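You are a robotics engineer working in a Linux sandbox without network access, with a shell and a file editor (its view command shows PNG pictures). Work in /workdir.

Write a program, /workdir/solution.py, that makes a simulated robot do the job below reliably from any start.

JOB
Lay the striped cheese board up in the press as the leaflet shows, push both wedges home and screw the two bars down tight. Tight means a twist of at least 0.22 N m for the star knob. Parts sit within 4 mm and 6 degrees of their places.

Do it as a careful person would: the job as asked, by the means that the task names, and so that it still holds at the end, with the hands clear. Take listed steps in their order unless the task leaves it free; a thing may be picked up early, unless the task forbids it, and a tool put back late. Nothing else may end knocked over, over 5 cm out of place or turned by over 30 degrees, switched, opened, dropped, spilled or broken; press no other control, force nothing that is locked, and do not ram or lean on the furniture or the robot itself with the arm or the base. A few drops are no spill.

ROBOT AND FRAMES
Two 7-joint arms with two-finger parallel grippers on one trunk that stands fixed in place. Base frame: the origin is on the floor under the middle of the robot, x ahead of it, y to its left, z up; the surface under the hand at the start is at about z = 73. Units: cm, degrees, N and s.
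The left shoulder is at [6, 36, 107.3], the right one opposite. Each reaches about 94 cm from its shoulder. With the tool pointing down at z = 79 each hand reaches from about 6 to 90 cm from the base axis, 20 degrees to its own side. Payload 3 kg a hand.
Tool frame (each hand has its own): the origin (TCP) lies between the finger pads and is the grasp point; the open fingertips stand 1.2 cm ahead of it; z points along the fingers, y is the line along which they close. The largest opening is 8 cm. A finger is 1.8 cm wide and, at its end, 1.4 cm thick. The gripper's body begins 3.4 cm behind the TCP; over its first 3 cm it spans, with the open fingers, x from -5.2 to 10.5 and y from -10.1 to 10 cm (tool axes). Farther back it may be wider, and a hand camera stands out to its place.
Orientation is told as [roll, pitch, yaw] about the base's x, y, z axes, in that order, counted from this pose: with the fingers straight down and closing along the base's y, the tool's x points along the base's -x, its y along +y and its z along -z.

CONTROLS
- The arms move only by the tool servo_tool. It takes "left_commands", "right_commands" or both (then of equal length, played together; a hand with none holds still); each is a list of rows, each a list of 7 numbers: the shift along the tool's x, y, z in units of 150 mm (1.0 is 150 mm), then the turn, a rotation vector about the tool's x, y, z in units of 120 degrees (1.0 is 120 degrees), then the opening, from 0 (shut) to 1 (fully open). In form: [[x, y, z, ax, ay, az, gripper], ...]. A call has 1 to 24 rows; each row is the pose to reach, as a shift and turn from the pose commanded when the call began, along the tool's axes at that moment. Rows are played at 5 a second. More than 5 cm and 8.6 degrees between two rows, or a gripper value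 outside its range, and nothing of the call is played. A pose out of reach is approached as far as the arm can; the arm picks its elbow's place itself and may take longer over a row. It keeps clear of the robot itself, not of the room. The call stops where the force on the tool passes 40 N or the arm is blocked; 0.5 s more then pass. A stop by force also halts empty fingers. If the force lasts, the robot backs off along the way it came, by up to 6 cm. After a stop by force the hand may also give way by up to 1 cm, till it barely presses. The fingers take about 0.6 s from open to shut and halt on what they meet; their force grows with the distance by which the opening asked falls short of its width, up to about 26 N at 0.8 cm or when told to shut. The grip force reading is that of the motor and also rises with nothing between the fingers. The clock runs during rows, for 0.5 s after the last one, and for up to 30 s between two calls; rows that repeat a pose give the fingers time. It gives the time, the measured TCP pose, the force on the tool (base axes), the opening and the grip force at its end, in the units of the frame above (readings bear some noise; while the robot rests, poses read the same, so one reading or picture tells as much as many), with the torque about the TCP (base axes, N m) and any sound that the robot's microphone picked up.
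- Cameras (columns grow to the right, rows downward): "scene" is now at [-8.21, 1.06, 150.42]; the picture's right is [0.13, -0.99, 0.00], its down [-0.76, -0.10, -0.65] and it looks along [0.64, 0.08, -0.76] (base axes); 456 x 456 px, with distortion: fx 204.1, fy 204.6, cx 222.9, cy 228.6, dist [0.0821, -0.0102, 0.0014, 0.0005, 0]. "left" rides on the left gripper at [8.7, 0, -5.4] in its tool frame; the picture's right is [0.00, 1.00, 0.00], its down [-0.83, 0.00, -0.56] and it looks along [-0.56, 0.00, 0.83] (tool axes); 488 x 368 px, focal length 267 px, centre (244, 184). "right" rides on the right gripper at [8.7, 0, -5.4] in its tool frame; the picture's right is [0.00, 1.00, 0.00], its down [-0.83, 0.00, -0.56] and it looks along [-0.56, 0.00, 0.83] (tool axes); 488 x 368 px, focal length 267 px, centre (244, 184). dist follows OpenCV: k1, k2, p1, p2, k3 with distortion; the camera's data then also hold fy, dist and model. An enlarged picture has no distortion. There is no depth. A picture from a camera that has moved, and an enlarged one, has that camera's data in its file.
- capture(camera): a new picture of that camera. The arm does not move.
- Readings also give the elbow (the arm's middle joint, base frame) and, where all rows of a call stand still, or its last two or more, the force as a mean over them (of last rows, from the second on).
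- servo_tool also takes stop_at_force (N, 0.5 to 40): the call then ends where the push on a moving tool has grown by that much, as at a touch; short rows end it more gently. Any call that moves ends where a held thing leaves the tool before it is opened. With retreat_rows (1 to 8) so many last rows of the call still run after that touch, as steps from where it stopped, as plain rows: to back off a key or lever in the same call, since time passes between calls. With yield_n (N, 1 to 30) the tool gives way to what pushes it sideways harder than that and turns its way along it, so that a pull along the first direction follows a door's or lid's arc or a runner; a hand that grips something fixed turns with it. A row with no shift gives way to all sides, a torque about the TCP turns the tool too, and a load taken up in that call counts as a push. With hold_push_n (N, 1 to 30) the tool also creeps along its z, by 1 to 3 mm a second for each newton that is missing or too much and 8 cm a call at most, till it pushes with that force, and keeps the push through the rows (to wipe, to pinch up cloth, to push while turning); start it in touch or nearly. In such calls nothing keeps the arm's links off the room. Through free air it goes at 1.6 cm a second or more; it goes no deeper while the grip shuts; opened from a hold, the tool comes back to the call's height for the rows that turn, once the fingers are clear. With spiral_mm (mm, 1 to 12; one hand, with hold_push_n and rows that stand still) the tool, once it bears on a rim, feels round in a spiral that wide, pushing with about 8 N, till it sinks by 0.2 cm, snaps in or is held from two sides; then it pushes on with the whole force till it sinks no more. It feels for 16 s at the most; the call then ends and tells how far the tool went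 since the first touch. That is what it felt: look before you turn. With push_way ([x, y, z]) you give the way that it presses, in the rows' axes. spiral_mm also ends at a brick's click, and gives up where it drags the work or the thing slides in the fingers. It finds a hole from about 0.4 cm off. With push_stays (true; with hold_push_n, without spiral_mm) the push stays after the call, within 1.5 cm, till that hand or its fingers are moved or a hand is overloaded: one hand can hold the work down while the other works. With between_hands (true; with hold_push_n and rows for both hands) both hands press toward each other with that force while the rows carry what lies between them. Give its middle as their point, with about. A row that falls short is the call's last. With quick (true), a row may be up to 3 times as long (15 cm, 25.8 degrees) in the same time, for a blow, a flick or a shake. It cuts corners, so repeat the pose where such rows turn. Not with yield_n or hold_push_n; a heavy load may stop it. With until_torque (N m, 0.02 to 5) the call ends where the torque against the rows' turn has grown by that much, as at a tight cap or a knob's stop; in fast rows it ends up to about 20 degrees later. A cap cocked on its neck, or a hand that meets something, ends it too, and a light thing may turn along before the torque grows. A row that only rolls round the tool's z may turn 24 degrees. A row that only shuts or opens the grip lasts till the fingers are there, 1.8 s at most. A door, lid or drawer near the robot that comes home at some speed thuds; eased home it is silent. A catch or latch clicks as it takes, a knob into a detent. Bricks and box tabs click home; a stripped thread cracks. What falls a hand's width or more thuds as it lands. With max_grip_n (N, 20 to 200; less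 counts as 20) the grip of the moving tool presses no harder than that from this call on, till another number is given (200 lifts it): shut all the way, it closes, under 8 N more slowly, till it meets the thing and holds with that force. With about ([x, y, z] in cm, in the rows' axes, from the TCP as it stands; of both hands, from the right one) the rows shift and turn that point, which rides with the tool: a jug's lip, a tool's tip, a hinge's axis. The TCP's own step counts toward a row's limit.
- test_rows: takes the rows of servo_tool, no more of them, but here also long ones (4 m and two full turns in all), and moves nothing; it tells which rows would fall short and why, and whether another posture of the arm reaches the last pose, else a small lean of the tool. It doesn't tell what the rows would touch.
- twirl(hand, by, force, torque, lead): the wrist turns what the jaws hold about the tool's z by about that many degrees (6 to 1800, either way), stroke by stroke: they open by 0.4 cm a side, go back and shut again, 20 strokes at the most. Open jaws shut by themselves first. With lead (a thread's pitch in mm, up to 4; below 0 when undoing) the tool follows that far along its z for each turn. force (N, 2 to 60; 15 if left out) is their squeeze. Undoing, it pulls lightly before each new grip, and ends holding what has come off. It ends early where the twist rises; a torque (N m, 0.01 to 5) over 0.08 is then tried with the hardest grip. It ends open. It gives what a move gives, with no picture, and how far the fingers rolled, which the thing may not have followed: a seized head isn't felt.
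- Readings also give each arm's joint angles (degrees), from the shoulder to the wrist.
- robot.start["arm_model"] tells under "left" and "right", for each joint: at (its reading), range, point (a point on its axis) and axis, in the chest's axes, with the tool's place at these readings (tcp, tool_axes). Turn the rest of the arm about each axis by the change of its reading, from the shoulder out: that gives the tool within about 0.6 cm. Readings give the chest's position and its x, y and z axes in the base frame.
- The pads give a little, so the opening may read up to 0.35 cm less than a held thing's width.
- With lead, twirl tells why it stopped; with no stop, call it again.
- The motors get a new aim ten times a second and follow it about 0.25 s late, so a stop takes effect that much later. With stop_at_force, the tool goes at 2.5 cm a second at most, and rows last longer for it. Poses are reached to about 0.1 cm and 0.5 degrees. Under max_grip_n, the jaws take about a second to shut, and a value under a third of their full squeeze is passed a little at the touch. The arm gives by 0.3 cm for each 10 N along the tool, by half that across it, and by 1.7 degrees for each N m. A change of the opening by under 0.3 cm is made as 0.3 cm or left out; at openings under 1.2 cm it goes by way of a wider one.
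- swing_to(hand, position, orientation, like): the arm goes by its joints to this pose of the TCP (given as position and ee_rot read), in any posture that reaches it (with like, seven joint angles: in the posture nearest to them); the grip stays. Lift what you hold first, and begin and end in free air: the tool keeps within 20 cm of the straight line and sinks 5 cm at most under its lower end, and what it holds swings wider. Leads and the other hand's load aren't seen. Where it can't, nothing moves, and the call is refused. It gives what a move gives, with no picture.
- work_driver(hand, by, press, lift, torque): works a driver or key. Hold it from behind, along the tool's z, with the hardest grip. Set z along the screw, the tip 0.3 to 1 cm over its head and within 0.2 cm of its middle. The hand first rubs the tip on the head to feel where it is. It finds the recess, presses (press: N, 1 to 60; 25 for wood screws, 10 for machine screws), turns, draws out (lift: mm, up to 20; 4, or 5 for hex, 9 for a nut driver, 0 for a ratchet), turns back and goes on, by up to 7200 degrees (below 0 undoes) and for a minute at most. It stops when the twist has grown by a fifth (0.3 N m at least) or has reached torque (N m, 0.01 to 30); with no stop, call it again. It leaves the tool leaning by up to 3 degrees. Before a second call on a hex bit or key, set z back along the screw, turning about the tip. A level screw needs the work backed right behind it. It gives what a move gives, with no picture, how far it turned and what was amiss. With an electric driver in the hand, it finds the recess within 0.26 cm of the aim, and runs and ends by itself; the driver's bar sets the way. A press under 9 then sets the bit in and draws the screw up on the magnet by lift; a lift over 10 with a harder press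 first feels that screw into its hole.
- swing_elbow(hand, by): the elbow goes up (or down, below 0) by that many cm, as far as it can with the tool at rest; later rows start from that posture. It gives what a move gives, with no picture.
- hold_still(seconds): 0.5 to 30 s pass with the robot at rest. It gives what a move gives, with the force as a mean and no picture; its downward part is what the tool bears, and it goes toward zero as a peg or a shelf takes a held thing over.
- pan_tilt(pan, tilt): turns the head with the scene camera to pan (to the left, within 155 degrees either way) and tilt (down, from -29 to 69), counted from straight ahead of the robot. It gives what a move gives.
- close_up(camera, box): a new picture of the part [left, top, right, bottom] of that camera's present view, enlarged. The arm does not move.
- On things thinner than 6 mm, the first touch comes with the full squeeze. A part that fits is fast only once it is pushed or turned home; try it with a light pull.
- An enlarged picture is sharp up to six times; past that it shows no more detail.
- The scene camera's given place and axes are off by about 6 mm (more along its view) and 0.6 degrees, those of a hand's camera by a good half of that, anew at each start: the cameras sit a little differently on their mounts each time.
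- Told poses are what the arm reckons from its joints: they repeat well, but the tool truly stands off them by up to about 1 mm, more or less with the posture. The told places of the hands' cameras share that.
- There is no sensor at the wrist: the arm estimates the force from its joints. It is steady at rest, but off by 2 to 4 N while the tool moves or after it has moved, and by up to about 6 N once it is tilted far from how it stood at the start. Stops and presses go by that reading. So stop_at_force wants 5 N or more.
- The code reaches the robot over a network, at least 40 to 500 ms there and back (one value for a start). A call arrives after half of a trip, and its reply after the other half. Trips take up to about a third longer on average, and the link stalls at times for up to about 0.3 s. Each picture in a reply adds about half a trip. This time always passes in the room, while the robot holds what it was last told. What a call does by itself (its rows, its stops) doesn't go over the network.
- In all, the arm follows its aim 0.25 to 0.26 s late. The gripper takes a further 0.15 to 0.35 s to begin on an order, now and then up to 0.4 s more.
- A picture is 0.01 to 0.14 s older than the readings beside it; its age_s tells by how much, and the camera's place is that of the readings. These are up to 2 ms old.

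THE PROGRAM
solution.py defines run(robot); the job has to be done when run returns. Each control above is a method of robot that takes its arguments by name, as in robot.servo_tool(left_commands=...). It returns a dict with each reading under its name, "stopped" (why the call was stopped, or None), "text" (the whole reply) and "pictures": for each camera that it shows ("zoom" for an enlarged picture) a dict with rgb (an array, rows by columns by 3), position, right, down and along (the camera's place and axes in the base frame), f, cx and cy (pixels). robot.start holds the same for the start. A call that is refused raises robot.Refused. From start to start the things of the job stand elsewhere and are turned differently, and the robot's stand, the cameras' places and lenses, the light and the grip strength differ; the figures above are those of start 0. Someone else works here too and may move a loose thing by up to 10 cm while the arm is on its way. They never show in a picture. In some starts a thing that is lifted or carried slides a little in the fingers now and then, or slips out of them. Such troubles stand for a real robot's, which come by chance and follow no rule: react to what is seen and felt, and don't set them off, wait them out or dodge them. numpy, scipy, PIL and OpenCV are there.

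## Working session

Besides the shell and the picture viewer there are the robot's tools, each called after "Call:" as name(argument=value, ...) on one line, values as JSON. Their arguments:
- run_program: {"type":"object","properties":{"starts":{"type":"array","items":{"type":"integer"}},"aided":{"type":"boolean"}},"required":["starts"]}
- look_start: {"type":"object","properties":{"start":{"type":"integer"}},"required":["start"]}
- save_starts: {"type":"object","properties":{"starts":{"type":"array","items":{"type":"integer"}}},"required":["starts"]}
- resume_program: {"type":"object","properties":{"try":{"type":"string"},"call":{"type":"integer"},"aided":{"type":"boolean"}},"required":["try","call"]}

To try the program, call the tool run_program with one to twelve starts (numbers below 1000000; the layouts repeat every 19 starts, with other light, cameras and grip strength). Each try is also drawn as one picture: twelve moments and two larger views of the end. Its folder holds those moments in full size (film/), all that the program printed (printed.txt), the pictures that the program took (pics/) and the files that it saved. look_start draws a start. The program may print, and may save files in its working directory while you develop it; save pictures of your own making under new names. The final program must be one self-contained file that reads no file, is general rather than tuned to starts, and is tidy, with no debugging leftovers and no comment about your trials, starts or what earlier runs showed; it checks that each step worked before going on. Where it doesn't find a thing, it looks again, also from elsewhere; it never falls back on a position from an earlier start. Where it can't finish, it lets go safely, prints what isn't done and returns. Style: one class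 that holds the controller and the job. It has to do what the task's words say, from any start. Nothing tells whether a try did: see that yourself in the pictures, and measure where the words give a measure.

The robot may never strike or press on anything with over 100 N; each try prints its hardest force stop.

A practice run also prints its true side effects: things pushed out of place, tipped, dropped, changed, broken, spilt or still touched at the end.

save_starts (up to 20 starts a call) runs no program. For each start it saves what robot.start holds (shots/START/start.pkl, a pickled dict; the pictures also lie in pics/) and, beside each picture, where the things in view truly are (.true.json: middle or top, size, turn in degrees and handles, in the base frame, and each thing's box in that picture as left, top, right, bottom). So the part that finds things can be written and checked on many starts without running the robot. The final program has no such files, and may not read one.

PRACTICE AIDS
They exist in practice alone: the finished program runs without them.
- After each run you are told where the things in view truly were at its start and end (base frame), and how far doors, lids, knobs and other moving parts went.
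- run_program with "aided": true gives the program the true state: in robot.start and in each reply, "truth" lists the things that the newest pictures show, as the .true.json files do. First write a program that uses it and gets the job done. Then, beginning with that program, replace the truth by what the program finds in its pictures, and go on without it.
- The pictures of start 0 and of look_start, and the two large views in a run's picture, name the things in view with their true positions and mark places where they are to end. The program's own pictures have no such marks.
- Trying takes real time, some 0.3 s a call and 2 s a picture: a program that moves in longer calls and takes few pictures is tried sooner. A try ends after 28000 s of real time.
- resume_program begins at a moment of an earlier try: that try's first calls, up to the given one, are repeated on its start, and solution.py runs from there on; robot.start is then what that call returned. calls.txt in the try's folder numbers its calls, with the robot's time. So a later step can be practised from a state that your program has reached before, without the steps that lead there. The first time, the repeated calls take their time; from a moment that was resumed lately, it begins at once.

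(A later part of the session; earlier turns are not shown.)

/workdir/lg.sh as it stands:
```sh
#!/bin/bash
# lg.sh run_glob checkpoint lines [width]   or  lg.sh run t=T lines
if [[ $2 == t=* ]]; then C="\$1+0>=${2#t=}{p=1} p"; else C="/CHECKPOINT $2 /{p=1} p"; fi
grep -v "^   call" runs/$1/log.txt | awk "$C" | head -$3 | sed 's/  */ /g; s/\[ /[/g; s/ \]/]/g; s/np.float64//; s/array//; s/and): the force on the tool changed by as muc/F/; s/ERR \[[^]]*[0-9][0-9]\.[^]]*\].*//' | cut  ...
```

```bash
cd /workdir; cat src/70_job.py
```

```text
    # ---------------------------------------------------------------- putting in place

    def placing(self, hand, grasp, step):
        """The tool's pose that lands a part so gripped for its step, or None if there is none."""
        if (not grasp.trusted or step.kind == "knob" and abs(grasp.grip[0, 3]) > 0.3
                or step.kind == "wedge" and abs(grasp.grip[1, 1]) < 0.95):
            return None
        tools = [self.press @ step.landing @ twin @ inverse(grasp.grip)
                 for twin in SHAPES[step.kind].twins]
        tools = [tool for tool in tools if angle_between(tool[:3, 2], -UP) < step.lean]
        for tool in sorted(tools, key=lambda tool: self.winding(hand, tool)):
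            if self.comfortable(hand, tool) and self.headroom(
                    tool, grasp.width + 0.4, self.obstacles(tool[:3, 3], 22), 0.4) > -0.35:
                return tool
        return None

    def place_press(self, at):
        for part in self.seated:
            part.at = at @ inverse(self.press) @ part.at
        self.press = at

    def look_at_press(self, hand, also=()):
        """Finds the press anew, since it stands loose; gives the two views."""
        views = self.look_twice(hand, carry(self.press, corners((-12, -13, 0), (12, 13, 3))),
                                (0, 7, 0))
        for span, yaws in ((1.2, (-1.5, 0, 1.5)), (11, range(-30, 31, 3))):
            blockers = self.solids(self.seated + list(also))[5:] if span < 2 else ()
            guesses = [turned(self.press, UP * yaw) for yaw in yaws]
            at = self.hunt(views, PRESS, guesses, (span, span, 0), 0.2 + span / 40, 1, blockers)[0]
            at = self.fit(views, PRESS, at, 0.3, SLIDING, blockers)
            self.log("press", hand, at[:3, 3], turn_of(at)[2], self.support(views, PRESS, at, blockers))  # DEV
            if self.support(views, PRESS, at, blockers) > LEAST_SCORE:
                self.place_press(at)
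                break
        return views

    def aim(self, step):
        """Holds the part near its landing and measures both; gives the tool's pose there."""
        held, views = self.held, []
        above = raised(self.placing(held.hand, held, step), step.clear + 1.5)
        for aside in (-4.5, 4.5) if step.kind == "bar" else (0,):
            go = self.hover if aside else self.travel
            go(held.hand, above @ pose((0, aside, 0)))
            views.append(self.regard_load())
            load = carry(self.tool(held.hand) @ held.grip, 1.06 * held.part.shape.skin)
            ahead = carry(inverse(views[-1].camera), load)[:, 2] > 1
            mask_out(views[-1], project(views[-1], load[ahead]))
        blockers = self.solids(self.seated)[5:]
        fits = [self.fit(views, PRESS, at, 0.25, RESTING, blockers) for at in [self.press]
                + self.hunt(views, PRESS, [self.press], (0.5, 0.5, 0), 0.1, 1, blockers)]
        at = max(fits, key=lambda at: self.support(views, PRESS, at, blockers) + 0.03 * (at is fits[0]))
        self.log("aim", held.hand, (at - self.press)[:3, 3], turn_of(at)[2], self.support(views, PRESS, at, blockers), at is fits[0])  # DEV
        if self.support(views, PRESS, at, blockers) > 0.3:
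            self.place_press(at)
        else:
            self.look_at_press(OTHER[held.hand])
        return self.placing(held.hand, held, step)

    def set_down(self, step):
        """Feels the held part down onto its landing, each further time a little beside it."""
        held, hand, tool = self.held, self.held.hand, self.aim(step)
        if tool is None:
            return
        nudge = np.array(step.nudges[step.tries % len(step.nudges)])
        step.tries += 1
        tool = turned(pose(self.press[:3, :2] @ nudge[:2]) @ tool, UP * nudge[2])
        if np.linalg.norm((tool - self.tool(hand))[:2, 3]) > 1.5:
            self.travel(hand, raised(tool, step.clear + 1.5))
        self.settle(hand, raised(tool, step.clear + 1))
        self.touch(hand, raised(tool, -0.4), 5, 0.25)
        short = self.tool(hand)[2, 3] - tool[2, 3]
        self.log("down", short, (self.tool(hand) - tool)[:2, 3], self.force(hand), self.reading["stopped"] and self.reading["stopped"][25:70])  # DEV
        before = held.grip
        if held.part.shape.ends or self.width(hand) < 0.8:
            self.regard_load()
        if (short > 0.5 or abs(turn_of(held.grip @ inverse(before))[1]) > 2
                or step.kind == "knob" and not self.start_thread(hand)):
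            self.move(hand, raised(self.tool(hand), step.clear + 1.5 - short), 1.0)
            held.trusted = step.tries % 4 > 0
            return
        held.part.at = self.tool(hand) @ held.grip
        if step.kind != "knob":
            self.let_go(hand, 0.55)
        self.finish(hand, held.part, step)

    def on_track(self, part, step):
        """Whether a part lies rightly turned between its landing and its seat."""
        at = inverse(self.press) @ part.at
        track = np.array([[step.seat[:3, 3], step.landing[:3, 3] + 0.01]])
        errors = [inverse(step.seat) @ at @ twin for twin in part.shape.twins]
        angles = [angle_between(error[:3, 2], UP) if step.kind == "knob"
                  else np.linalg.norm(turn_of(error)) for error in errors]
        return off_lines(at[None, :3, 3], track).min() < 0.35 and min(angles) < 10

    def pose_at_press(self, hand, place):
        """A hand, this one if it can, and its pose at a place in the press, closing along x."""
        for hand, yaw in itertools.product((hand, OTHER[hand]), (-90, 90)):
            tool = self.press @ self.hand_pose(place, yaw * SIDE[hand])
            if self.comfortable(hand, tool):
                return hand, tool
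        raise RuntimeError("the press is out of reach")

    def push_strip(self, hand, step):
        """Slides a strip against the others with the flanks of both fingers."""
        flank = SHAPES[step.kind].half[1] + 0.9
        begin, end = max(step.landing[1, 3] - flank - 0.5, -9.65), step.seat[1, 3] - flank
        hand, tool = self.pose_at_press(hand, (0, begin, FINGERTIP + 0.5))
        way = self.press[:3, 1]
        self.opening[hand] = 5.2
        self.travel(hand, raised(tool, 4))
        self.settle(hand, raised(tool, 2.2))
        self.touch(hand, tool, 7, 0.45)
        tool = self.tool(hand)
        self.touch(hand, pose(way * (end - begin + 0.12)) @ tool, 6, 0.25)
        self.log("pushed", hand, carry(inverse(self.press), self.tool(hand)[:3, 3]) - (0, end, 1.72), self.force(hand), bool(self.reading["stopped"]))  # DEV
        eased = pose(-0.25 * way) @ self.tool(hand)
        self.play(hand, [eased] + self.line(hand, eased, raised(eased, 4), 1.5))

    def press_wedge(self, hand, step):
        """Pushes a wedge down with the shut fingers till it sinks no more."""
        hand, tool = self.pose_at_press(hand, step.seat[:3, 3] + UP * (WEDGE.half[2] + FINGERTIP))
        self.opening[hand] = 0
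        self.travel(hand, raised(tool, 3.5))
        self.touch(hand, tool, 5, 0.25)
        for force in (20, 30, 30, 30):
            height = self.tool(hand)[2, 3]
            self.play(hand, [self.tool(hand)] * 10, hold_push_n=force)
            self.log("wedge", force, (self.tool(hand) - tool)[:3, 3], self.force(hand))  # DEV
            if force == 30 and height - self.tool(hand)[2, 3] < 0.08:
                break
        self.move(hand, raised(tool, 5), 1.0)

    def start_thread(self, hand):
        """Turns the held knob a little way down its stud; True if it then withstands a pull."""
        start = self.tool(hand)
        axis = pose((start @ self.held.grip)[:3, 3])
        self.play(hand, [axis @ spin(-UP * angle) @ inverse(axis) @ start
                         for angle in (0, *range(0, 121, 8))], hold_push_n=5)
        self.log("started", (self.tool(hand) - start)[:3, 3], self.force(hand), self.reading["stopped"])  # DEV
        self.move(hand, raised(self.tool(hand), 0.15), 0.1)
        start = self.tool(hand); self.log("eased", self.force(hand))  # DEV
        holds = self.touch(hand, raised(self.tool(hand), 1.4), 6, 0.07)
        self.log("pulled", holds, (self.tool(hand) - start)[:3, 3], self.force(hand), self.reading["stopped"])  # DEV
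        return holds and self.width(hand) > 3

    def screw(self, hand, angle):
        """Turns the knob between the fingers and leaves it; gives by how much if it came tight."""
        self.held, rolled = None, 0
        for _ in range(4):
            self.reading = self.robot.twirl(hand=hand, by=min(angle - rolled, 1000), force=15,
                                            torque=TWIST, lead=LEAD)
            rolled += self.reading["fingers rolled"]
            self.log("twirl", self.reading["fingers rolled"], carry(inverse(self.press), self.tool(hand)[:3, 3]), self.reading[hand + "_joint angles"][2], self.reading["stopped"])  # DEV
            if self.reading["stopped"] or rolled > angle - 40:
                break
        tight = "torque" in (self.reading["stopped"] or "")
        self.jaws(hand, 5.4)
        self.move(hand, raised(self.tool(hand), 4), 1.0)
        return rolled if tight else None

    def tighten(self, step):
        """Takes a knob on its stud by two flats and turns it tight; gives by how much it went."""
        hand, part = self.nearest_hand(self.press @ step.seat), step.part
        self.straighten(hand)
        part.at = pose((self.press @ step.seat)[:3, 3])
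        if self.inspect(part) < 0.3 or not self.on_track(part, step):
            self.look_at_press(hand)
            part.at = self.press @ step.seat
        tool = min((self.hand_pose(np.r_[part.at[:2, 3], (self.press @ step.seat)[2, 3] + 0.8],
                                   bearing(part.at[:3, 0]) + yaw) for yaw in range(0, 360, 60)),
                   key=lambda tool: self.winding(hand, tool))
        self.opening[hand] = 5.4
        self.travel(hand, raised(tool, 3.5))
        self.settle(hand, raised(tool, 3))
        self.touch(hand, tool, 7, 0.45)
        if self.tool(hand)[2, 3] > tool[2, 3] + 0.6:
            self.move(hand, raised(tool, 4), 1.0)
            raise InterruptedError("the fingers find no room round a knob")
        return self.screw(hand, 2 * RUN_DOWN)

    def go_round_knobs(self, steps):
        """Tightens the knobs in turn till none gives any more, since each loads its neighbour."""
        firm = 0
        for step in steps * 6:
            try:
                give = self.tighten(step)
            except (InterruptedError, self.robot.Refused) as trouble:
                print(f"Trying again: {trouble}")
                give = None
            firm = firm + 1 if give is not None and give < 45 else 0
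            if firm == len(steps):
                return
        raise RuntimeError("a knob does not stay tight")

    def finish(self, hand, part, step):
        """Takes a landed part the rest of its way, then looks whether it sits in its seat."""
        self.lost = step.part = part
        part.at = self.press @ step.landing
        self.loose.append(part)
        try:
            if step.kind == "knob" and self.held:
                self.screw(hand, RUN_DOWN)
            elif step.kind == "knob":
                self.tighten(step)
            elif step.kind == "wedge":
                self.press_wedge(hand, step)
            elif step.kind != "bar":
                self.push_strip(hand, step)
            part.at = self.press @ step.seat
            hand = min(SIDE, key=lambda hand: np.linalg.norm((self.tool(hand) - part.at)[:3, 3]))
            views = self.look_at_press(hand, [part])
        finally:
            self.loose.pop()
        part.at = self.press @ step.seat
        found = self.refound(views, part)
        self.log("confirm", step.kind, (found.at - part.at)[:3, 3], turn_of(inverse(part.at) @ found.at), found.score, self.truth_error(part))  # DEV
        if found.score < 0.3:
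            return
        self.lost = None
        if self.on_track(found, step) and close(found.at, part.at, 0.35, 360):
            self.seated.append(part)
            step.done = True
        else:
            self.loose.append(found)
            self.stray = found

    # ---------------------------------------------------------------- the job

    @staticmethod
    def plan():
        """The leaflet's steps: where in the press each part is set down, and where it ends."""
        def step(kind, seat, beside, clear, lean, nudges, depth=None):
            return Record(kind=kind, seat=seat, landing=pose(beside) @ seat, clear=clear, lean=lean,
                          nudges=[(0, 0, 0)] * 2 + nudges, depth=depth or SHAPES[kind].depth,
                          tries=0, part=None, done=False)

        along = [(x, 0, 0) for x in (0.12, -0.12, 0.24, -0.24)]
        around = [(x, y, 0) for radius in (0.1, 0.2) for x, y in circle(radius, 4)[[0, 2, 1, 3]]]
        edges = FENCE - np.cumsum([2 * SHAPES[kind].half[1] for kind in PATTERN])
        seats = [pose(SHAPES[kind].half * (0, 1, 1) + (0, edge, 0))
                 for kind, edge in zip(PATTERN, edges)]
        steps = [step(kind, seat, (0, -1.9, 0), 2.4, 14, along)
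                 for kind, seat in zip(PATTERN[:-1], seats)]
        steps += [step(PATTERN[-1], seats[-1], (0, -0.25, 0.75), 1.9, 4, along, 0.75)]
        steps += [step("wedge", pose((x, -9.8, 2.3), turn(UP * -90)), UP * 1.5, 1.2, 26, along)
                  for x in (3.3, -3.3)]
        steps += [step("bar", pose((x, 0, 3.4), turn(UP * 90)), UP * 0, 3.5, 14,
                       [(0, 0, 0.4), (0, 0, -0.4)] + around) for x, _ in STUDS[::2]]
        steps += [step("knob", pose((*STUDS[k], 5.75)), UP * 0.62, 0.7, 5, around)
                  for k in range(4)]
        return steps

    def advance(self, step):
        """Does the next thing that brings a step nearer to its end."""
        self.log("joints", *[np.round(self.reading[h + "_joint angles"][:3]) for h in SIDE])  # DEV
        if self.held:
            if self.placing(self.held.hand, self.held, step) is None:
                self.change_grip(step)
            else:
                self.set_down(step)
        elif self.lost or not self.lying(step.kind):
            self.search_again(step.kind, self.lost.at if self.lost else self.press)
            if not self.lying(step.kind):
                raise RuntimeError(f"no {step.kind} is to be found")
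            on_press = [part for part in self.lying(step.kind) if part.at[2, 3] > self.press[2, 3]]
            self.lost, self.stray = None, on_press[0] if on_press else None
        else:
            self.take_up(step)

    def carry_out(self, step):
        self.log("STEP", step.kind, step.seat[:3, 3])  # DEV
        troubled = False
        for _ in range(30):
            try:
                for hand in SIDE if troubled or not self.held else ():
                    self.straighten(hand)
                troubled = False
                self.advance(step)
            except (InterruptedError, self.robot.Refused) as trouble:
                print(f"Trying again: {trouble}")
                self.log("TROUBLE", trouble)  # DEV
                troubled = True
            if self.held and self.width(self.held.hand) < 0.8:
                self.lost, self.lost.at = self.held.part, self.tool(self.held.hand)
                self.held = None
            if step.done:
                self.checkpoint()  # DEV
                return
            if self.reading["t"] > TIME_CAP: break  # DEV
        raise RuntimeError(f"a {step.kind} will not go to its place")

    def clear_hands(self):
        """Lowers what is held till it rests, lets go and parks both hands."""
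        if self.held:
            hand = self.held.hand
            self.touch(hand, raised(self.tool(hand), BENCH - self.tool(hand)[2, 3]), 6, 0.5)
            self.let_go(hand)
        for hand in SIDE if self.clutter is not None else ():
            with contextlib.suppress(InterruptedError):
                self.park(hand)

    def run(self):
        steps = self.plan()
        try:
            if not self.restore(steps):  # DEV
                self.get_to_know_bench()
            self.checkpoint()  # DEV
            for step in steps:
                if step.done or len(self.seated) >= STOP_AFTER or not WANTED(self, step): continue  # DEV
                self.carry_out(step)
            if len(self.seated) == 19:  # DEV
                self.go_round_knobs(steps[-4:])
        except (RuntimeError, InterruptedError, self.robot.Refused) as trouble:
            left = Counter(step.kind for step in steps if not step.done)
            print(f"Stopped: {trouble}. Not in place: {dict(left)}")
        self.clear_hands()
```

```bash
cd /workdir; grep -n "CHECKPOINT\|TROUBLE" runs/023_start13/log.txt | tail -22 | cut -c1-150; ./lg.sh 023_start13 15 90 170
```

```text
23:160 CHECKPOINT 0 call 126
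47:257 CHECKPOINT 1 call 163
67:312 CHECKPOINT 2 call 196
87:372 CHECKPOINT 3 call 230
107:425 CHECKPOINT 4 call 263
128:484 CHECKPOINT 5 call 297
148:544 CHECKPOINT 6 call 331
168:597 CHECKPOINT 7 call 364
188:651 CHECKPOINT 8 call 397
208:720 CHECKPOINT 9 call 433
239:828 CHECKPOINT 10 call 488
259:886 CHECKPOINT 11 call 521
280:946 CHECKPOINT 12 call 552
301:1008 CHECKPOINT 13 call 583
321:1062 CHECKPOINT 14 call 613
343:1116 CHECKPOINT 15 call 644
377:1321 CHECKPOINT 16 call 695
424:1554 TROUBLE stopped in row 14 (right hand): the held thing left the tool; the commanded pose is now the measured one
486:1967 TROUBLE something lies where the bench was bare
1116 CHECKPOINT 15 call 644
1116 STEP knob [8.22 12.27 5.75]
1116 joints [-4. -31. -17.] [12. 30. 28.]
1128 inspected knob [53.65 -35.58 75.39] [0.65 0.76 0.] [-0. 0. 1.] 0.67 
1134 last look right [-0.02 0.01 -0.] 0.68 cost 10.01 rot [-0.1, -0.1, 49.3] grip [0. 0. 0.7]
1142 closed 3.49 3.56 [-0.02 -0. -0.01]
1143 load 3.49 [0.68 0.68 0.27 0.29] [-0.01 -0.01 -0.01] [-0. -0.35 0.] 
1143 joints [-4. -31. -17.] [-24. 22. 21.]
1143 put aside [40. -6. 74.14] [-0. 0. 1.] ((89.99999999999999), ([-0.35, -0. , 0.]))
1154 joints [-4. -31. -17.] [3. 23. 32.]
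1161 inspected knob [40.02 -6.04 74.15] [0.01 1. 0.] [-0. -0. 1.] 0.76 
1174 last look left [-0.04 0.07 -0.] 0.69 cost 1.01 rot [-0.1, -0.2, -90.0] grip [0. 0. 0.7]
1181 closed 3.49 3.56 [0. 0.01 -0.02]
1182 load 3.49 [0.64 0.59 0.48 0.39] [0.01 -0. -0.01] [0. -0.33 0.] 
1182 joints [42. 29. 8.] [-17. -30. -5.]
1187 load 3.49 [0.61 0.61 0.47 0.45] [-0.02 -0.01 -0.02] [0. -0.09 0.] 
1187 aim left [0. 0.01 -0.] 0.21 0.59 True
1193 down -0.02 [-0.05 0.] [-0.2 0.6 1.2] nd): the force on the tool changed by as much
1197 started [0.01 -0.02 -0.05] [-0.2 2.5 4.2] None
1198 eased [0.5 1.7 1.9]
1200 pulled True [0. 0. 0.] [-0.8 2. 0.5] stopped in row 6 (left hFh as was asked; the commanded pose now lies on the row's line, as far along as the tool got
1265 twirl 950.0 [8.19 12.25 6.67] 36.1 None
1307 twirl 530.0 [8.17 12.26 6.48] 35.6 None
1321 press left [66.08 -3.69 76.91] 0.26 0.53
1321 confirm knob [0.2 -0.03 -0.01] [0. -0. 17.43] 0.7 
1321 CHECKPOINT 16 call 695
1321 STEP knob [8.22 -12.27 5.75]
1321 joints [35. 35. 8.] [-17. -30. -5.]
1332 inspected knob [88.21 39.57 75.33] [0.84 0.55 0.] [-0. -0. 1.] 0.64 ERR [-0.09 0.07 0.03] yaw -57.0 tilt 0
1339 last look left [0.01 -0.01 0.] 0.57 cost 13.82 rot [-0.1, -23.9, 32.7] grip [0.09 0. 0.68]
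1346 closed 3.49 3.56 [-0.02 0.07 -0.03]
1347 load 3.49 [0.53 0.49 0.51 0.31] [-0.08 -0.01 -0.04] [-0. -0.41 -0.] ERR [-0.1 0.1 0.] yaw -57.0 tilt 0
1347 joints [8. 65. -14.] [-17. -30. -5.]
1347 put aside [42. -8. 74.14] [0. -0. 1.] ((-90.0), ([-23.59, -0. , 0.]))
1363 joints [10. 37. 34.] [-17. -30. -6.]
1376 inspected knob [42.01 -8.1 74.16] [0. -1. 0.01] [0. 0.01 1.] 0.75 ERR [0.01 -0. 0.06] yaw -180.0 tilt 0
1381 last look right [0.02 0.01 0.] 0.48 cost 0.02 rot [-0.1, -0.3, 90.2] grip [0. 0. 0.7]
1388 closed 3.49 3.56 [-0.03 -0.05 -0.05]
1390 load 3.49 [0.71 0.68 0.56 0.32] [-0.04 -0.01 -0.03] [-0. -0.54 -0.01] ERR [0.01 0.05 0.08] yaw -180.0 tilt 0
1390 joints [-145. 50. 127.] [0. 25. 31.]
1394 load 3.49 [0.65 0.47 0.65 0.2] [0. 0.01 -0.] [-0. -0.01 -0.] ERR [0.06 0.07 0.01] yaw 151.0 tilt 1
1394 aim right [0.23 0.09 0.] 0.23 0.65 False
1400 down -0.02 [-0.05 -0.03] [0.2 0. -0.6] F
1404 started [0.01 0.09 -0.02] [-3.2 -1.8 2.9] None
1405 eased [-1.6 -1.9 0.1]
1408 pulled True [-0.01 0. 0.] [0. -0.1 -2.9] stopped in row 8 (right hFh as was asked; the commanded pose now lies on the row's line, as far along as the tool got
1473 twirl 940.0 [8.18 -12.36 6.59] -14.3 None
1514 twirl 540.0 [8.13 -12.34 6.39] -15.9 None
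1524 press right [66.22 -3.77 76.91] -1.08 0.49
1524 confirm knob [0.25 0.26 0.04] [0. -0. 21.12] 0.69 ERR [-0.29 -0.3 -0.04] yaw -10.0 tilt 0
1524 straighten left [-144.4, 50.3, 127.0, 150.5, -40.7, 70.9, 11.0]
1529 straightened [-29.8, -30.4, 7.3, 153.2, 4.4, 56.9, -25.7] None
1529 joints [-30. -30. 7.] [34. 27. 4.]
1535 inspected knob [74.49 -15.95 82.68] [0.94 0.34 0.] [-0. 0. 1.] 0.74 ERR [-0.01 -0.05 -0.02] yaw -10.0 tilt 0
1538 last look right [-0.01 0.01 -0.] 0.65 cost 3.1 rot [0.0, -0.3, 20.2] grip [0. 0. 1.45]
1546 closed 3.49 3.56 [-0.05 -0.04 0.07]
1547 load 3.49 [0.43 0.29 0.25 0.35] [0.05 0.01 0.01] [0. -0.18 0.] ERR [-0.03 0.11 0.11] yaw -9.0 tilt 7
1547 joints [-30. -30. 7.] [14. 42. 3.]
1550 load 3.46 [0.33 0.46 0.38 0.3] [-0.03 -0.02 0.29] [0. 4.66 -0.01] ERR [0.01 0.05 0.01] yaw 30.0 tilt 6
1550 aim right [-0.01 -0.09 -0.] -1.53 0.22 True
1554 TROUBLE stopped in row 14 (right hand): the held thing left the tool; the commanded pose is now the measured one
1554 joints [-30. -30. 7.] [-13. -29. -8.]
1554 searching knob right
1569 searching knob right
1636 searching knob left
1754 inspected knob [84.22 17.37 77.61] [-0.97 -0.22 -0.06] [-0.22 0.97 0.13] 0.28 
1754 joints [6. 59. 21.] [-12. -30. -10.]
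1766 inspected knob [92.44 30.57 75.33] [0.91 0.42 0.] [-0. 0. 1.] 0.72 
1776 last look left [-0.01 0.02 0.] 0.48 cost 17.66 rot [0.3, 34.8, -169.6] grip [-0.13 -0. 0.66]
1784 closed 3.49 3.56 [-0.04 -0.01 0.06]
1785 load 3.49 [0.16 0.11 0.11 0.15] [-0.01 -0.01 -0.] [-0. 0.07 -0.] 
1785 joints [-11. 76. 27.] [-12. -31. -10.]
1785 put aside [40. -6. 74.14] [0. 0. 1.] ((-90.0), ([35., -0., 0.]))
1802 joints [30. 47. 32.] [-12. -30. -10.]
1815 inspected knob [40.08 -6.06 74.14] [-0.26 0.97 0.] [-0. -0. 1.] 0.75 
1820 last look right [-0. 0.03 0.] 0.43 cost 0.05 rot [0.3, 0.0, 105.3] grip [0. 0. 0.7]
1827 closed 3.49 3.56 [-0.02 0.01 0.06]
1829 load 3.49 [0.69 0.68 0.11 0.26] [-0.1 -0.01 -0.06] [-0. -0.26 0.] 
1829 joints [-16. -30. -6.] [3. 25. 31.]
1833 load 3.49 [0.64 0.64 0.34 0.3] [0.03 -0.01 0.01] [-0. -0.06 -0.] 
1833 aim right [0.53 0.3 0.] -0.88 0.08 False
1845 press left [67.1 -3.86 76.91] -0.88 0.06
1845 press left [66.64 -8.46 76.91] 10.62 0.11
1859 down -0.41 [-0.04 0.05] [0.4 0.3 -1.3] None
1863 started [0.05 0.01 -3.83] [0.2 0.3 0.1] None
1864 eased [-0.5 -0.7 0.3]
1869 pulled False [0. 0.02 1.37] [1.4 0.5 -1.5] None
1870 joints [-15. -31. -7.] [15. 45. 1.]
1875 load 3.49 [0.65 0.65 0.3 0.27] [0.01 0. 0.01] [-0. 0.04 -0.] 
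1875 aim right [0.52 -0.1 0.] -0.93 0.08 False
```

```bash
cd /workdir; cat off.py; for s in 0 15 6; do echo == $s; grep -n "CHECKPOINT\|TROUBLE" runs/023_start$s/log.txt | awk '!/no hand can get/ || c++<2' | tail -16 | cut -c1-130; done
```

```text
import glob,pickle,json,sys,time,os
os.environ['OPENBLAS_NUM_THREADS']='1'
_s=''.join(open(f).read() for f in sorted(glob.glob('/workdir/src/[0-8]*.py'))); open('/workdir/lib.py','w').write(_s)
exec(compile(_s,'/workdir/lib.py','exec'))
np.set_printoptions(precision=2,suppress=True,linewidth=200)
class Fake:
    def __init__(s,n): s.start=pickle.load(open(f'/workdir/shots/{n%19}/start.pkl','rb'))
    def capture(s,camera): return s.start
def unslim(j,h,d):
    T=d['told']; v=j.view_of(dict(rgb=d['rgb'],position=T[:3,3],right=T[:3,0],down=T[:3,1],along=T[:3,2],f=d['focal'],cx=d['centre'][0]+.5,cy=d['centre'][1]+.5),h); return v
def load(run):
    n=int(run.split('start')[1]); d=pickle.load(open(run+'/survey.pkl','rb')); j=CheeseBoardJob(Fake(n)); j.log=lambda *a:None
    j.press,j.balance,j.mount_error=d['press'],d['balance'],d['mount']; rebalance(j)
    return j,[unslim(j,h,v) for h,v in d['V']],truth(n)
def truth(n):
    seen={}
    for c in ['scene','left','right']:
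        for t in json.load(open(f'/workdir/shots/{n%19}/pics/000_{c}.true.json'))['things']:
            w=t['name'].split(); t['kind']=w[0] if 'strip' in w else w[-1]; seen[tuple(t['centre'])]=t
    return list(seen.values())
def draw(j,v,parts,sc=1):
    im=cv2.resize(np.ascontiguousarray(v.picture['rgb'][...,::-1]),None,fx=sc,fy=sc,interpolation=cv2.INTER_CUBIC)
    for p in parts:
        e=j.visible_edges(v,p.shape,p.at)
        for u in project(v,carry(p.at,e[:,0])): cv2.circle(im,tuple((((u+.5)*sc-.5)*8).astype(int)),7,(255,255,0),-1,cv2.LINE_AA,3)
    return im
def sheet(ims,cols):
    ims=ims+[ims[0]*0]*(-len(ims)%cols); cv2.imwrite('/workdir/m.png',np.vstack([np.hstack(ims[i:i+cols]) for i in range(0,len(ims),cols)]))
def tint(j,V,p):
    j.colour_fit(j.best_views(V,carry(p.at,p.shape.points),5),p.kind,p.at); return j.last_tint
def compare(j,V,F,T,kinds):
    T=[t for t in T if t['kind'] in kinds]; used=set(); good=[]
    for p in F:
        c=[(np.linalg.norm(p.at[:3,3]-t['centre']),i) for i,t in enumerate(T) if t['kind']==p.kind]; e,i=min(c)
        if e<.4: used.add(i); good.append(p)
        else: print('  EXTRA',p.kind,p.at[:3,3],p.at[:3,0],'%.2f e=%.2f'%(p.score,e))
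        if e<.4 and p.shape is not WIDE and abs(angle_between(p.at[:3,2]*(np.sign(p.at[2,2]) if p.kind in BEAMS else 1),UP)-T[i]['tilt'])>6: print('  TILT',p.kind,p.at[:3,3],p.at[:3,2],T[i]['tilt'])
    for i,t in enumerate(T):
        if i not in used: print('  MISSED',t['kind'],t['centre'],t['tilt'])
    print('  ',' '.join('%s %.2f %s'%(k,min(p.score for p in good if p.kind==k),np.mean([tint(j,V,p) for p in good if p.kind==k],0)) for k in kinds if any(p.kind==k for p in good)))
def topview(P,k=3,sc=2):
    Q=P[(P[:,0]>20.5)&(P[:,0]<110)&(abs(P[:,1])<74)]; Q=Q[np.argsort(Q[:,2])]
    H=np.zeros((90*k,150*k),np.uint8); H[((110-Q[:,0])*k).astype(int),((75-Q[:,1])*k).astype(int)]=np.clip(np.sqrt(np.maximum(Q[:,2]-72.5,.1)/25)*255,1,255)
    im=cv2.applyColorMap(H,cv2.COLORMAP_TURBO); im[H==0]=0; return cv2.resize(im,None,fx=sc,fy=sc,interpolation=0)
def load2(run):
    j,V,T=load(run); E,S,H=pickle.load(open(run+'/relief.pkl','rb'))
    for v,h in zip(V,H): v.heights=h
    return j,V,T,E,S
def pic(f):
    d=json.load(open(f[:-3]+'json')); d['rgb']=cv2.imread(f)[...,::-1]; return d
def rawviews(run):
    n=int(run.split('start')[1]); j=CheeseBoardJob(Fake(n)); j.log=lambda *a:print(*[np.round(w,2) if isinstance(w,(float,np.floating,np.ndarray)) else w for w in a])
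    fs=sorted(glob.glob(run+'/pics/*.png')); fs=fs[[i for i,f in enumerate(fs) if 'zoom' in f][0]+1:]; k=21 if int(run.split('/')[1][:3])>=14 else 9
    return j,{h:[j.view_of(pic(f),h) for f in fs if h in f][:8+k] for h in SIDE}
def load3(run):
    n=int(run.split('start')[1]); j=CheeseBoardJob(Fake(n)); j.log=print
    if os.path.exists(run+'/state0.pkl'):
        d,loose,_=pickle.load(open(run+'/state0.pkl','rb')); d['loose']=loose
    else: d=pickle.load(open(run+'/stock.pkl','rb'))
    vars(j).update(d); j.ground_tree=cKDTree(j.ground[:,:2])
    j.loose=[Record(kind=k,shape=SHAPES[k],at=levelled(at,16/SHAPES[k].half[0]),score=s,misses=0) for k,at,s in d['loose']]
    return j
def why(j,p,step,n=5):
    ob=j.obstacles(p.at[:3,3],34,p); R=[]
    for g in j.grasps(p,step.depth):
        for h in SIDE:
            tool=p.at@g.tool
            if j.comfortable(h,tool):
                o=j.span(p.shape,inverse(g.tool))+.5; rs=[room_below(moved_planes(tool,pl),ob.points,.4*(ob.berths+.5*(k>=4))) for k,(_,pl) in enumerate(hand_shape(round(o,1)).solids)]
                k=np.argmin(rs); pl=moved_planes(tool,hand_shape(round(o,1)).solids[k][1])
                R.append((j.headroom(tool,o,ob,.4),h,g,k,pl,np.array(rs)))
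    print(len(R),'comfortable')
    for r,h,g,k,pl,rs in sorted(R,key=lambda r:-r[0])[:n]:
        i=np.argmin([room_below(pl,ob.points[i:i+1],.4*(ob.berths[i:i+1]+.5*(k>=4))) for i in range(len(ob.points))])
        print('  %.1f'%r,h,'%.0f'%j.heading(h,p.at@g.tool)[0],j.heading(h,p.at@g.tool)[1].round(),k,ob.points[i],rs.round(1))
def picfiles(run):
    return sorted((f for f in glob.glob(run+'/pics/*.png') if not os.path.basename(f).startswith('000')),key=lambda f:int(os.path.basename(f).split('_')[0]))
def timed(run,t0,t1):
    ts=[float(l.split()[1]) for l in open(run+'/calls.txt') if l.split()[-1] in('capture','close_up')]; fs=picfiles(run); assert len(ts)==len(fs),(len(ts),len(fs))
    return [f for t,f in zip(ts,fs) if t0<=t<=t1]
def state(run,k):
    n=int(run.split('start')[1]); j=CheeseBoardJob(Fake(n)); j.log=lambda *a:None
    d,lo,se=pickle.load(open(run+'/state%d.pkl'%k,'rb')); vars(j).update(d); j.ground_tree=cKDTree(j.ground[:,:2])
    j.loose,j.seated=([Record(kind=k,shape=SHAPES[k],at=at,score=s,misses=0) for k,at,s in P] for P in (lo,se)); return j
def views_at(j,run,t0,t1,hand,width=8.0):
    j.reading=dict(j.reading); j.reading[hand+'_gripper_width']=width
    return [j.view_of(pic(f),hand) for f in timed(run,t0,t1)]
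def parts_of(j,V,p,bl=()):
    s=j.support(V,p.shape,p.at,bl); e=[round(j.support(V,x,p.at,bl),2) for x in p.shape.ends]; c=j.colour_fit(V,p.kind,p.at,bl)
    print(p.kind,p.at[:3,3],p.at[:3,2],'score %.2f sup %.2f'%(p.score,s),e,'col %.2f'%c,j.last_tint,'plain %.2f'%j.plainness(V,p.shape,p.at))
def part(kind,at): return Record(kind=kind,shape=SHAPES[kind],at=at,score=.5,misses=0)
def rebalance(j):
    for h in j.balance: j.balance[h]=j.balance[h]*np.array([1.036,1.004,.96])
    return j
== 0
23:142 CHECKPOINT 0 call 126
47:225 CHECKPOINT 1 call 160
68:276 CHECKPOINT 2 call 193
88:326 CHECKPOINT 3 call 226
108:380 CHECKPOINT 4 call 260
128:435 CHECKPOINT 5 call 294
149:491 CHECKPOINT 6 call 328
169:538 CHECKPOINT 7 call 359
195:605 CHECKPOINT 8 call 401
215:659 CHECKPOINT 9 call 434
236:712 CHECKPOINT 10 call 467
256:764 CHECKPOINT 11 call 500
263:783 TROUBLE the wedge is not where it was
275:846 TROUBLE a wedge lies where no hand can get at it
280:877 TROUBLE a wedge lies where no hand can get at it
== 15
665:2358 TROUBLE the right arm falls short
674:2375 TROUBLE the knob is not where it was
686:2396 TROUBLE the right arm falls short
689:2400 TROUBLE the right arm falls short
701:2418 TROUBLE the right arm falls short
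704:2422 TROUBLE the right arm falls short
725:2468 TROUBLE the knob is not where it was
738:2495 TROUBLE the fingers find no room round the knob
757:2528 TROUBLE the fingers find no room round the knob
778:2578 TROUBLE the knob is not where it was
799:2626 TROUBLE the knob is not where it was
808:2644 TROUBLE the knob is not where it was
822:2668 TROUBLE the fingers find no room round the knob
843:2717 TROUBLE the knob is not where it was
855:2737 TROUBLE the right arm falls short
858:2740 TROUBLE the right arm falls short
== 6
23:133 CHECKPOINT 0 call 126
34:177 TROUBLE the brown is not where it was
70:273 CHECKPOINT 1 call 196
90:325 CHECKPOINT 2 call 228
110:372 CHECKPOINT 3 call 261
130:424 CHECKPOINT 4 call 294
156:483 CHECKPOINT 5 call 333
176:536 CHECKPOINT 6 call 367
196:583 CHECKPOINT 7 call 400
216:628 CHECKPOINT 8 call 431
236:677 CHECKPOINT 9 call 464
256:732 CHECKPOINT 10 call 498
276:778 CHECKPOINT 11 call 531
297:836 CHECKPOINT 12 call 563
358:985 CHECKPOINT 13 call 656
378:1027 CHECKPOINT 14 call 684
```

```bash
cd /workdir; for s in 2 14 12 10; do echo == $s; grep "press \(left\|right\)\|confirm knob" runs/023_start$s/log.txt | tail -10 | sed 's/  */ /g' | cut -c1-110; ./lg.sh 023_start$s 19 40 120 | grep -v "inspected"; done
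```

```text
== 2
1320 press right [66.23 -3.69 76.94] -0.03 0.64
1380 press left [66.28 -3.72 76.94] 0.02 0.61
1540 press left [66.26 -3.71 76.94] 0.1 0.62
1540 confirm knob [ 0.05 -0.08 -0.02] [ -0. 0. -40.97] 0.69 ERR [-0.04 0.17 -0.01] yaw 169.0 tilt 0
1707 press right [66.23 -3.71 76.94] 0.1 0.68
1707 confirm knob [0.02 0.08 0.04] [ 0. -0. 7.92] 0.59 ERR [ -0.03 -24.46 -0.01] yaw 169.0 tilt 0
1871 press left [66.18 -3.62 76.94] 0.21 0.64
1871 confirm knob [ 0.08 -0.08 0.04] [ 0. -0. 18.59] 0.76 ERR [-16.49 0.12 -0.01] yaw 169.0 tilt 0
2072 press left [66.02 -3.66 76.94] 0.09 0.61
2072 confirm knob [0.19 0.08 0.04] [ 0. -0. 19.87] 0.51 ERR [-16.58 -24.44 -0.01] yaw 169.0 tilt 0
2072 CHECKPOINT 19 call 960
2117 twirl 219.0 [8.35 12.21 6.43] 7.1 the twist at the wrist rose to the torque asked for
2159 twirl 130.0 [8.37 -12.2 6.51] -22.4 the twist at the wrist rose to the torque asked for
2212 twirl 206.0 [-8.02 12.19 6.49] 30.5 the twist at the wrist rose to the torque asked for
2215 straighten right [17.2, -37.6, -37.7, 152.1, -25.2, 61.8, -1.8]
2217 straightened [-29.6, -30.2, 7.0, 153.1, 4.4, 57.1, -26.1] None
2257 twirl 106.0 [-8.06 -12.23 6.39] 11.1 the twist at the wrist rose to the torque asked for
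2318 twirl 195.0 [8.39 12.11 6.61] 26.9 the twist at the wrist rose to the torque asked for
2357 twirl 1.0 [8.28 -12.15 6.53] 15.4 the twist at the wrist rose to the torque asked for
2399 twirl 41.0 [-8.1 12.26 6.57] 45.0 the twist at the wrist rose to the torque asked for
2437 twirl 17.0 [-8.08 -12.11 6.47] 19.5 the twist at the wrist rose to the torque asked for
2440 straighten left [-58.8, -36.7, 35.0, 152.5, 23.1, 60.9, -40.9]
2441 straightened [-29.5, -30.3, 7.0, 153.3, 4.1, 56.8, -25.9] None
2475 twirl 1.0 [8.28 12.27 6.58] 27.3 the twist at the wrist rose to the torque asked for
== 14
1124 press right [66.26 6.18 76.94] 0.11 0.63
1176 press left [66.1 6.17 76.94] -0.14 0.5
1350 press left [66.09 6.17 76.94] -0.1 0.47
1350 confirm knob [ 0.1 0.04 -0.07] [ -0. 0. -38.14] 0.63 ERR [-16.77 -29.08 7.39] yaw -8.0 tilt 0
1563 press right [66.11 6.13 76.94] -0.12 0.59
1563 confirm knob [0.14 0.13 0.01] [ 0. -0. 17.55] 0.68 ERR [-16.79 -53.66 7.39] yaw -8.0 tilt 0
1774 press left [66.03 6.19 76.94] 0.06 0.49
1774 confirm knob [ 0.23 -0.03 -0.12] [ -0. 0. -38.04] 0.62 ERR [-33.3 -29.05 7.39] yaw -8.0 tilt 0
1979 press right [66.06 6.19 76.94] 0.25 0.63
1979 confirm knob [0.01 0.13 0.08] [ -0. 0. -38.97] 0.47 ERR [-0.01 -0.22 -0.01] yaw -129.0 tilt 0
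1979 CHECKPOINT 19 call 866
2028 twirl 219.0 [8.46 12.14 6.47] 9.4 the twist at the wrist rose to the torque asked for
2031 straighten right [14.8, -36.6, -35.5, 152.1, -23.4, 61.2, -3.3]
2033 straightened [-29.5, -30.2, 7.0, 153.1, 4.0, 57.1, -25.7] None
2081 twirl 127.0 [8.22 -12.24 6.56] 11.4 the twist at the wrist rose to the torque asked for
2132 twirl 214.0 [-7.98 12.27 6.45] 26.8 the twist at the wrist rose to the torque asked for
2175 twirl 149.0 [-8.21 -12.09 6.49] 3.2 the twist at the wrist rose to the torque asked for
2213 twirl 1.0 [8.42 12.16 6.61] 32.1 the twist at the wrist rose to the torque asked for
2250 twirl 1.0 [8.15 -12.28 6.68] 12.2 the twist at the wrist rose to the torque asked for
2289 twirl 8.0 [-7.96 12.29 6.6] 46.1 the twist at the wrist rose to the torque asked for
2328 twirl 1.0 [-8.29 -12.09 6.48] 29.3 the twist at the wrist rose to the torque asked for
== 12
1198 press left [66.04 6.28 76.86] 0.5 0.5
1198 confirm knob [ 0.11 -0.17 0.04] [ -0. 0. -35.83] 0.63 ERR [-17.65 -27.58 7.31] yaw 158.0 tilt 0
1425 press right [66.14 6.14 76.86] 0.31 0.55
1425 confirm knob [ 0.02 0.03 -0.02] [ 0. -0. 21.89] 0.52 ERR [-17.38 -52.28 7.31] yaw 158.0 tilt 0
1628 press left [65.9 6.25 76.86] 1.08 0.53
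1628 confirm knob [0.41 0.02 0.02] [ 17.49 -17.09 -42.18] 0.69 ERR [-0.35 0.07 -0.09] yaw 49.0 tilt 0
1688 press left [65.88 6.23 76.86] 1.19 0.51
1688 confirm knob [ 0.19 -0.01 -0.02] [ -0. 0. -24.85] 0.55 ERR [-0.4 0.02 0.01] yaw 126.0 tilt 0
2063 press right [65.89 6.18 76.86] 0.43 0.58
2063 confirm knob [ 0.22 0.06 -0. ] [ 0. -0. 11.38] 0.54 ERR [ -0.04 -24.45 0.01] yaw 126.0 tilt 0
2063 CHECKPOINT 19 call 947
2111 twirl 219.0 [8.3 12.24 6.38] 9.4 the twist at the wrist rose to the torque asked for
2114 straighten right [20.7, -39.3, -40.9, 151.8, -27.7, 62.9, 0.2]
2116 straightened [-29.6, -30.2, 7.0, 153.0, 4.3, 57.3, -25.9] None
2154 twirl 129.0 [8.32 -12.12 6.5] 5.8 the twist at the wrist rose to the torque asked for
2191 twirl 1.0 [-8.13 12.07 6.59] 22.8 the twist at the wrist rose to the torque asked for
2231 twirl 125.0 [-8.04 -12.22 6.45] 4.3 the twist at the wrist rose to the torque asked for
2266 twirl 1.0 [8.2 12.23 6.65] 26.7 the twist at the wrist rose to the torque asked for
2303 twirl 1.0 [8.3 -12.1 6.51] 13.0 the twist at the wrist rose to the torque asked for
2339 twirl 0.0 [-8.22 12.23 6.55] 43.4 the twist at the wrist rose to the torque asked for
2374 twirl 1.0 [-8.15 -12.24 6.6] 23.7 the twist at the wrist rose to the torque asked for
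== 10
973 press left [66.3 -3.75 76.92] 0.07 0.56
1023 press right [66.16 -3.85 76.92] -0.11 0.59
1187 press left [66.28 -3.75 76.92] 0.26 0.59
1187 confirm knob [-0.01 -0.15 0.17] [ -0. 0. -38.37] 0.63 ERR [-17.35 -19.14 7.37] yaw 151.0 tilt 0
1376 press right [66.12 -3.86 76.92] -0.03 0.58
1376 confirm knob [0.12 0.09 0.03] [ 0. -0. 21.73] 0.5 ERR [-17.47 -43.83 7.37] yaw 151.0 tilt 0
1542 press left [66.12 -3.8 76.92] 0.22 0.57
1542 confirm knob [ 0.18 -0.08 0.06] [ 0. -0. 20.4] 0.71 ERR [-33.95 -19.26 7.37] yaw 151.0 tilt 0
1754 press left [66.19 -3.85 76.92] 0.23 0.58
1754 confirm knob [0.03 0.09 0.04] [ 0. -0. 20.87] 0.51 ERR [ 0.02 -0.06 -0.03] yaw -129.0 tilt 0
1754 CHECKPOINT 19 call 799
1801 twirl 296.0 [8.23 12.18 6.42] 26.6 the twist at the wrist rose to the torque asked for
1844 twirl 117.0 [8.17 -12.23 6.56] -17.3 the twist at the wrist rose to the torque asked for
1897 twirl 214.0 [-8.18 12.25 6.5] 38.3 the twist at the wrist rose to the torque asked for
1940 twirl 147.0 [-8.19 -12.22 6.53] -20.2 the twist at the wrist rose to the torque asked for
1980 twirl 15.0 [8.22 12.17 6.54] 46.7 the twist at the wrist rose to the torque asked for
1983 straighten right [19.3, -38.9, -39.7, 152.1, -27.0, 62.3, -0.1]
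1985 straightened [-29.4, -30.4, 6.9, 153.3, 4.0, 56.7, -25.5] None
2020 twirl 2.0 [8.17 -12.21 6.56] 25.3 the twist at the wrist rose to the torque asked for
2023 straighten left [-64.2, -38.4, 39.8, 151.7, 26.6, 62.6, -44.3]
2025 straightened [-29.7, -30.1, 7.2, 153.0, 4.1, 57.1, -25.6] None
2060 twirl 1.0 [-8.22 12.21 6.5] 43.0 the twist at the wrist rose to the torque asked for
2097 twirl 2.0 [-8.27 -12.17 6.52] 35.3 the twist at the wrist rose to the torque asked for
```

```bash
cd /workdir; awk '/CHECKPOINT 19/{p=1} p' runs/023_start2/log.txt | grep -v "^   call" | sed 's/  */ /g' | cut -c1-170;  awk '/CHECKPOINT 19/{p=1} p' runs/023_start10/log.txt | grep inspected | sed 's/  */ /g' | cut -c1-170
```

```text
2072 CHECKPOINT 19 call 960
2078 inspected knob [74.38 8.59 82.73] [0.95 0.32 0. ] [-0. 0. 1.] 0.67 ERR [-0.02 0.09 0.03] yaw 169.0 tilt 0
2117 twirl 219.0 [ 8.35 12.21 6.43] 7.1 the twist at the wrist rose to the torque asked for
2130 inspected knob [ 74.36 -15.81 82.77] [0.99 0.13 0. ] [-0. 0. 1.] 0.7 ERR [ -0.04 -24.31 0.17] yaw -74.0 tilt 0
2159 twirl 130.0 [ 8.37 -12.2 6.51] -22.4 the twist at the wrist rose to the torque asked for
2172 inspected knob [57.96 8.55 82.74] [0.95 0.32 0. ] [-0. -0. 1.] 0.67 ERR [-16.44 0.05 0.14] yaw -74.0 tilt 0
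2212 twirl 206.0 [-8.02 12.19 6.49] 30.5 the twist at the wrist rose to the torque asked for
2215 straighten right [17.2, -37.6, -37.7, 152.1, -25.2, 61.8, -1.8]
2217 straightened [-29.6, -30.2, 7.0, 153.1, 4.4, 57.1, -26.1] None
2228 inspected knob [ 57.97 -15.84 82.71] [0.94 0.34 0. ] [-0. 0. 1.] 0.55 ERR [-16.33 -24.34 0.11] yaw -74.0 tilt 0
2257 twirl 106.0 [ -8.06 -12.23 6.39] 11.1 the twist at the wrist rose to the torque asked for
2271 inspected knob [74.32 8.58 82.66] [0.96 0.27 0. ] [-0. 0. 1.] 0.68 ERR [0.02 0.08 0.06] yaw -74.0 tilt 0
2318 twirl 195.0 [ 8.39 12.11 6.61] 26.9 the twist at the wrist rose to the torque asked for
2332 inspected knob [ 74.35 -15.73 82.73] [0.91 0.42 0. ] [-0. 0. 1.] 0.69 ERR [ 0.05 -24.33 0.13] yaw -75.0 tilt 0
2357 twirl 1.0 [ 8.28 -12.15 6.53] 15.4 the twist at the wrist rose to the torque asked for
2370 inspected knob [57.89 8.62 82.65] [0.94 0.34 0. ] [-0. 0. 1.] 0.68 ERR [-16.41 0.02 0.05] yaw -75.0 tilt 0
2399 twirl 41.0 [-8.1 12.26 6.57] 45.0 the twist at the wrist rose to the torque asked for
2411 inspected knob [ 57.87 -15.77 82.67] [ 0.97 -0.24 0. ] [-0. 0. 1.] 0.55 ERR [-16.43 -24.37 0.07] yaw -75.0 tilt 0
2437 twirl 17.0 [ -8.08 -12.11 6.47] 19.5 the twist at the wrist rose to the torque asked for
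2440 straighten left [-58.8, -36.7, 35.0, 152.5, 23.1, 60.9, -40.9]
2441 straightened [-29.5, -30.3, 7.0, 153.3, 4.1, 56.8, -25.9] None
2451 inspected knob [74.26 8.65 82.68] [0.97 0.25 0. ] [-0. 0. 1.] 0.67 ERR [-0.04 0.05 0.08] yaw -75.0 tilt 0
2475 twirl 1.0 [ 8.28 12.27 6.58] 27.3 the twist at the wrist rose to the torque asked for
1760 inspected knob [74.36 8.35 82.8 ] [ 0.78 -0.62 -0. ] [-0. -0. 1.] 0.67 ERR [16.36 24.45 0.1 ] yaw -129.0 tilt 0
1815 inspected knob [ 74.42 -16.09 82.71] [0.93 0.37 0. ] [-0. 0. 1.] 0.61 ERR [16.42 0.01 0.01] yaw -129.0 tilt 0
1857 inspected knob [57.98 8.35 82.74] [ 0.77 -0.63 -0. ] [-0. -0. 1.] 0.64 ERR [-0.02 24.45 0.04] yaw -129.0 tilt 0
1910 inspected knob [ 58. -16.12 82.71] [0.93 0.36 0. ] [-0. -0. 1.] 0.47 ERR [-0. -0.02 0.01] yaw -129.0 tilt 0
1954 inspected knob [74.35 8.36 82.67] [ 0.95 -0.31 0. ] [-0. -0. 1.] 0.62 ERR [16.35 24.46 0.07] yaw 69.0 tilt 0
1996 inspected knob [ 74.38 -16.09 82.62] [ 0.99 -0.11 0. ] [-0. -0. 1.] 0.62 ERR [16.38 0.01 0.02] yaw 69.0 tilt 0
2035 inspected knob [57.98 8.36 82.64] [0.94 0.33 0. ] [-0. -0. 1.] 0.63 ERR [-0.02 24.46 0.04] yaw 69.0 tilt 0
2073 inspected knob [ 57.99 -16.1 82.64] [ 0.93 -0.37 0. ] [-0. -0. 1.] 0.51 ERR [-0.01 0. 0.04] yaw 69.0 tilt 0
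```

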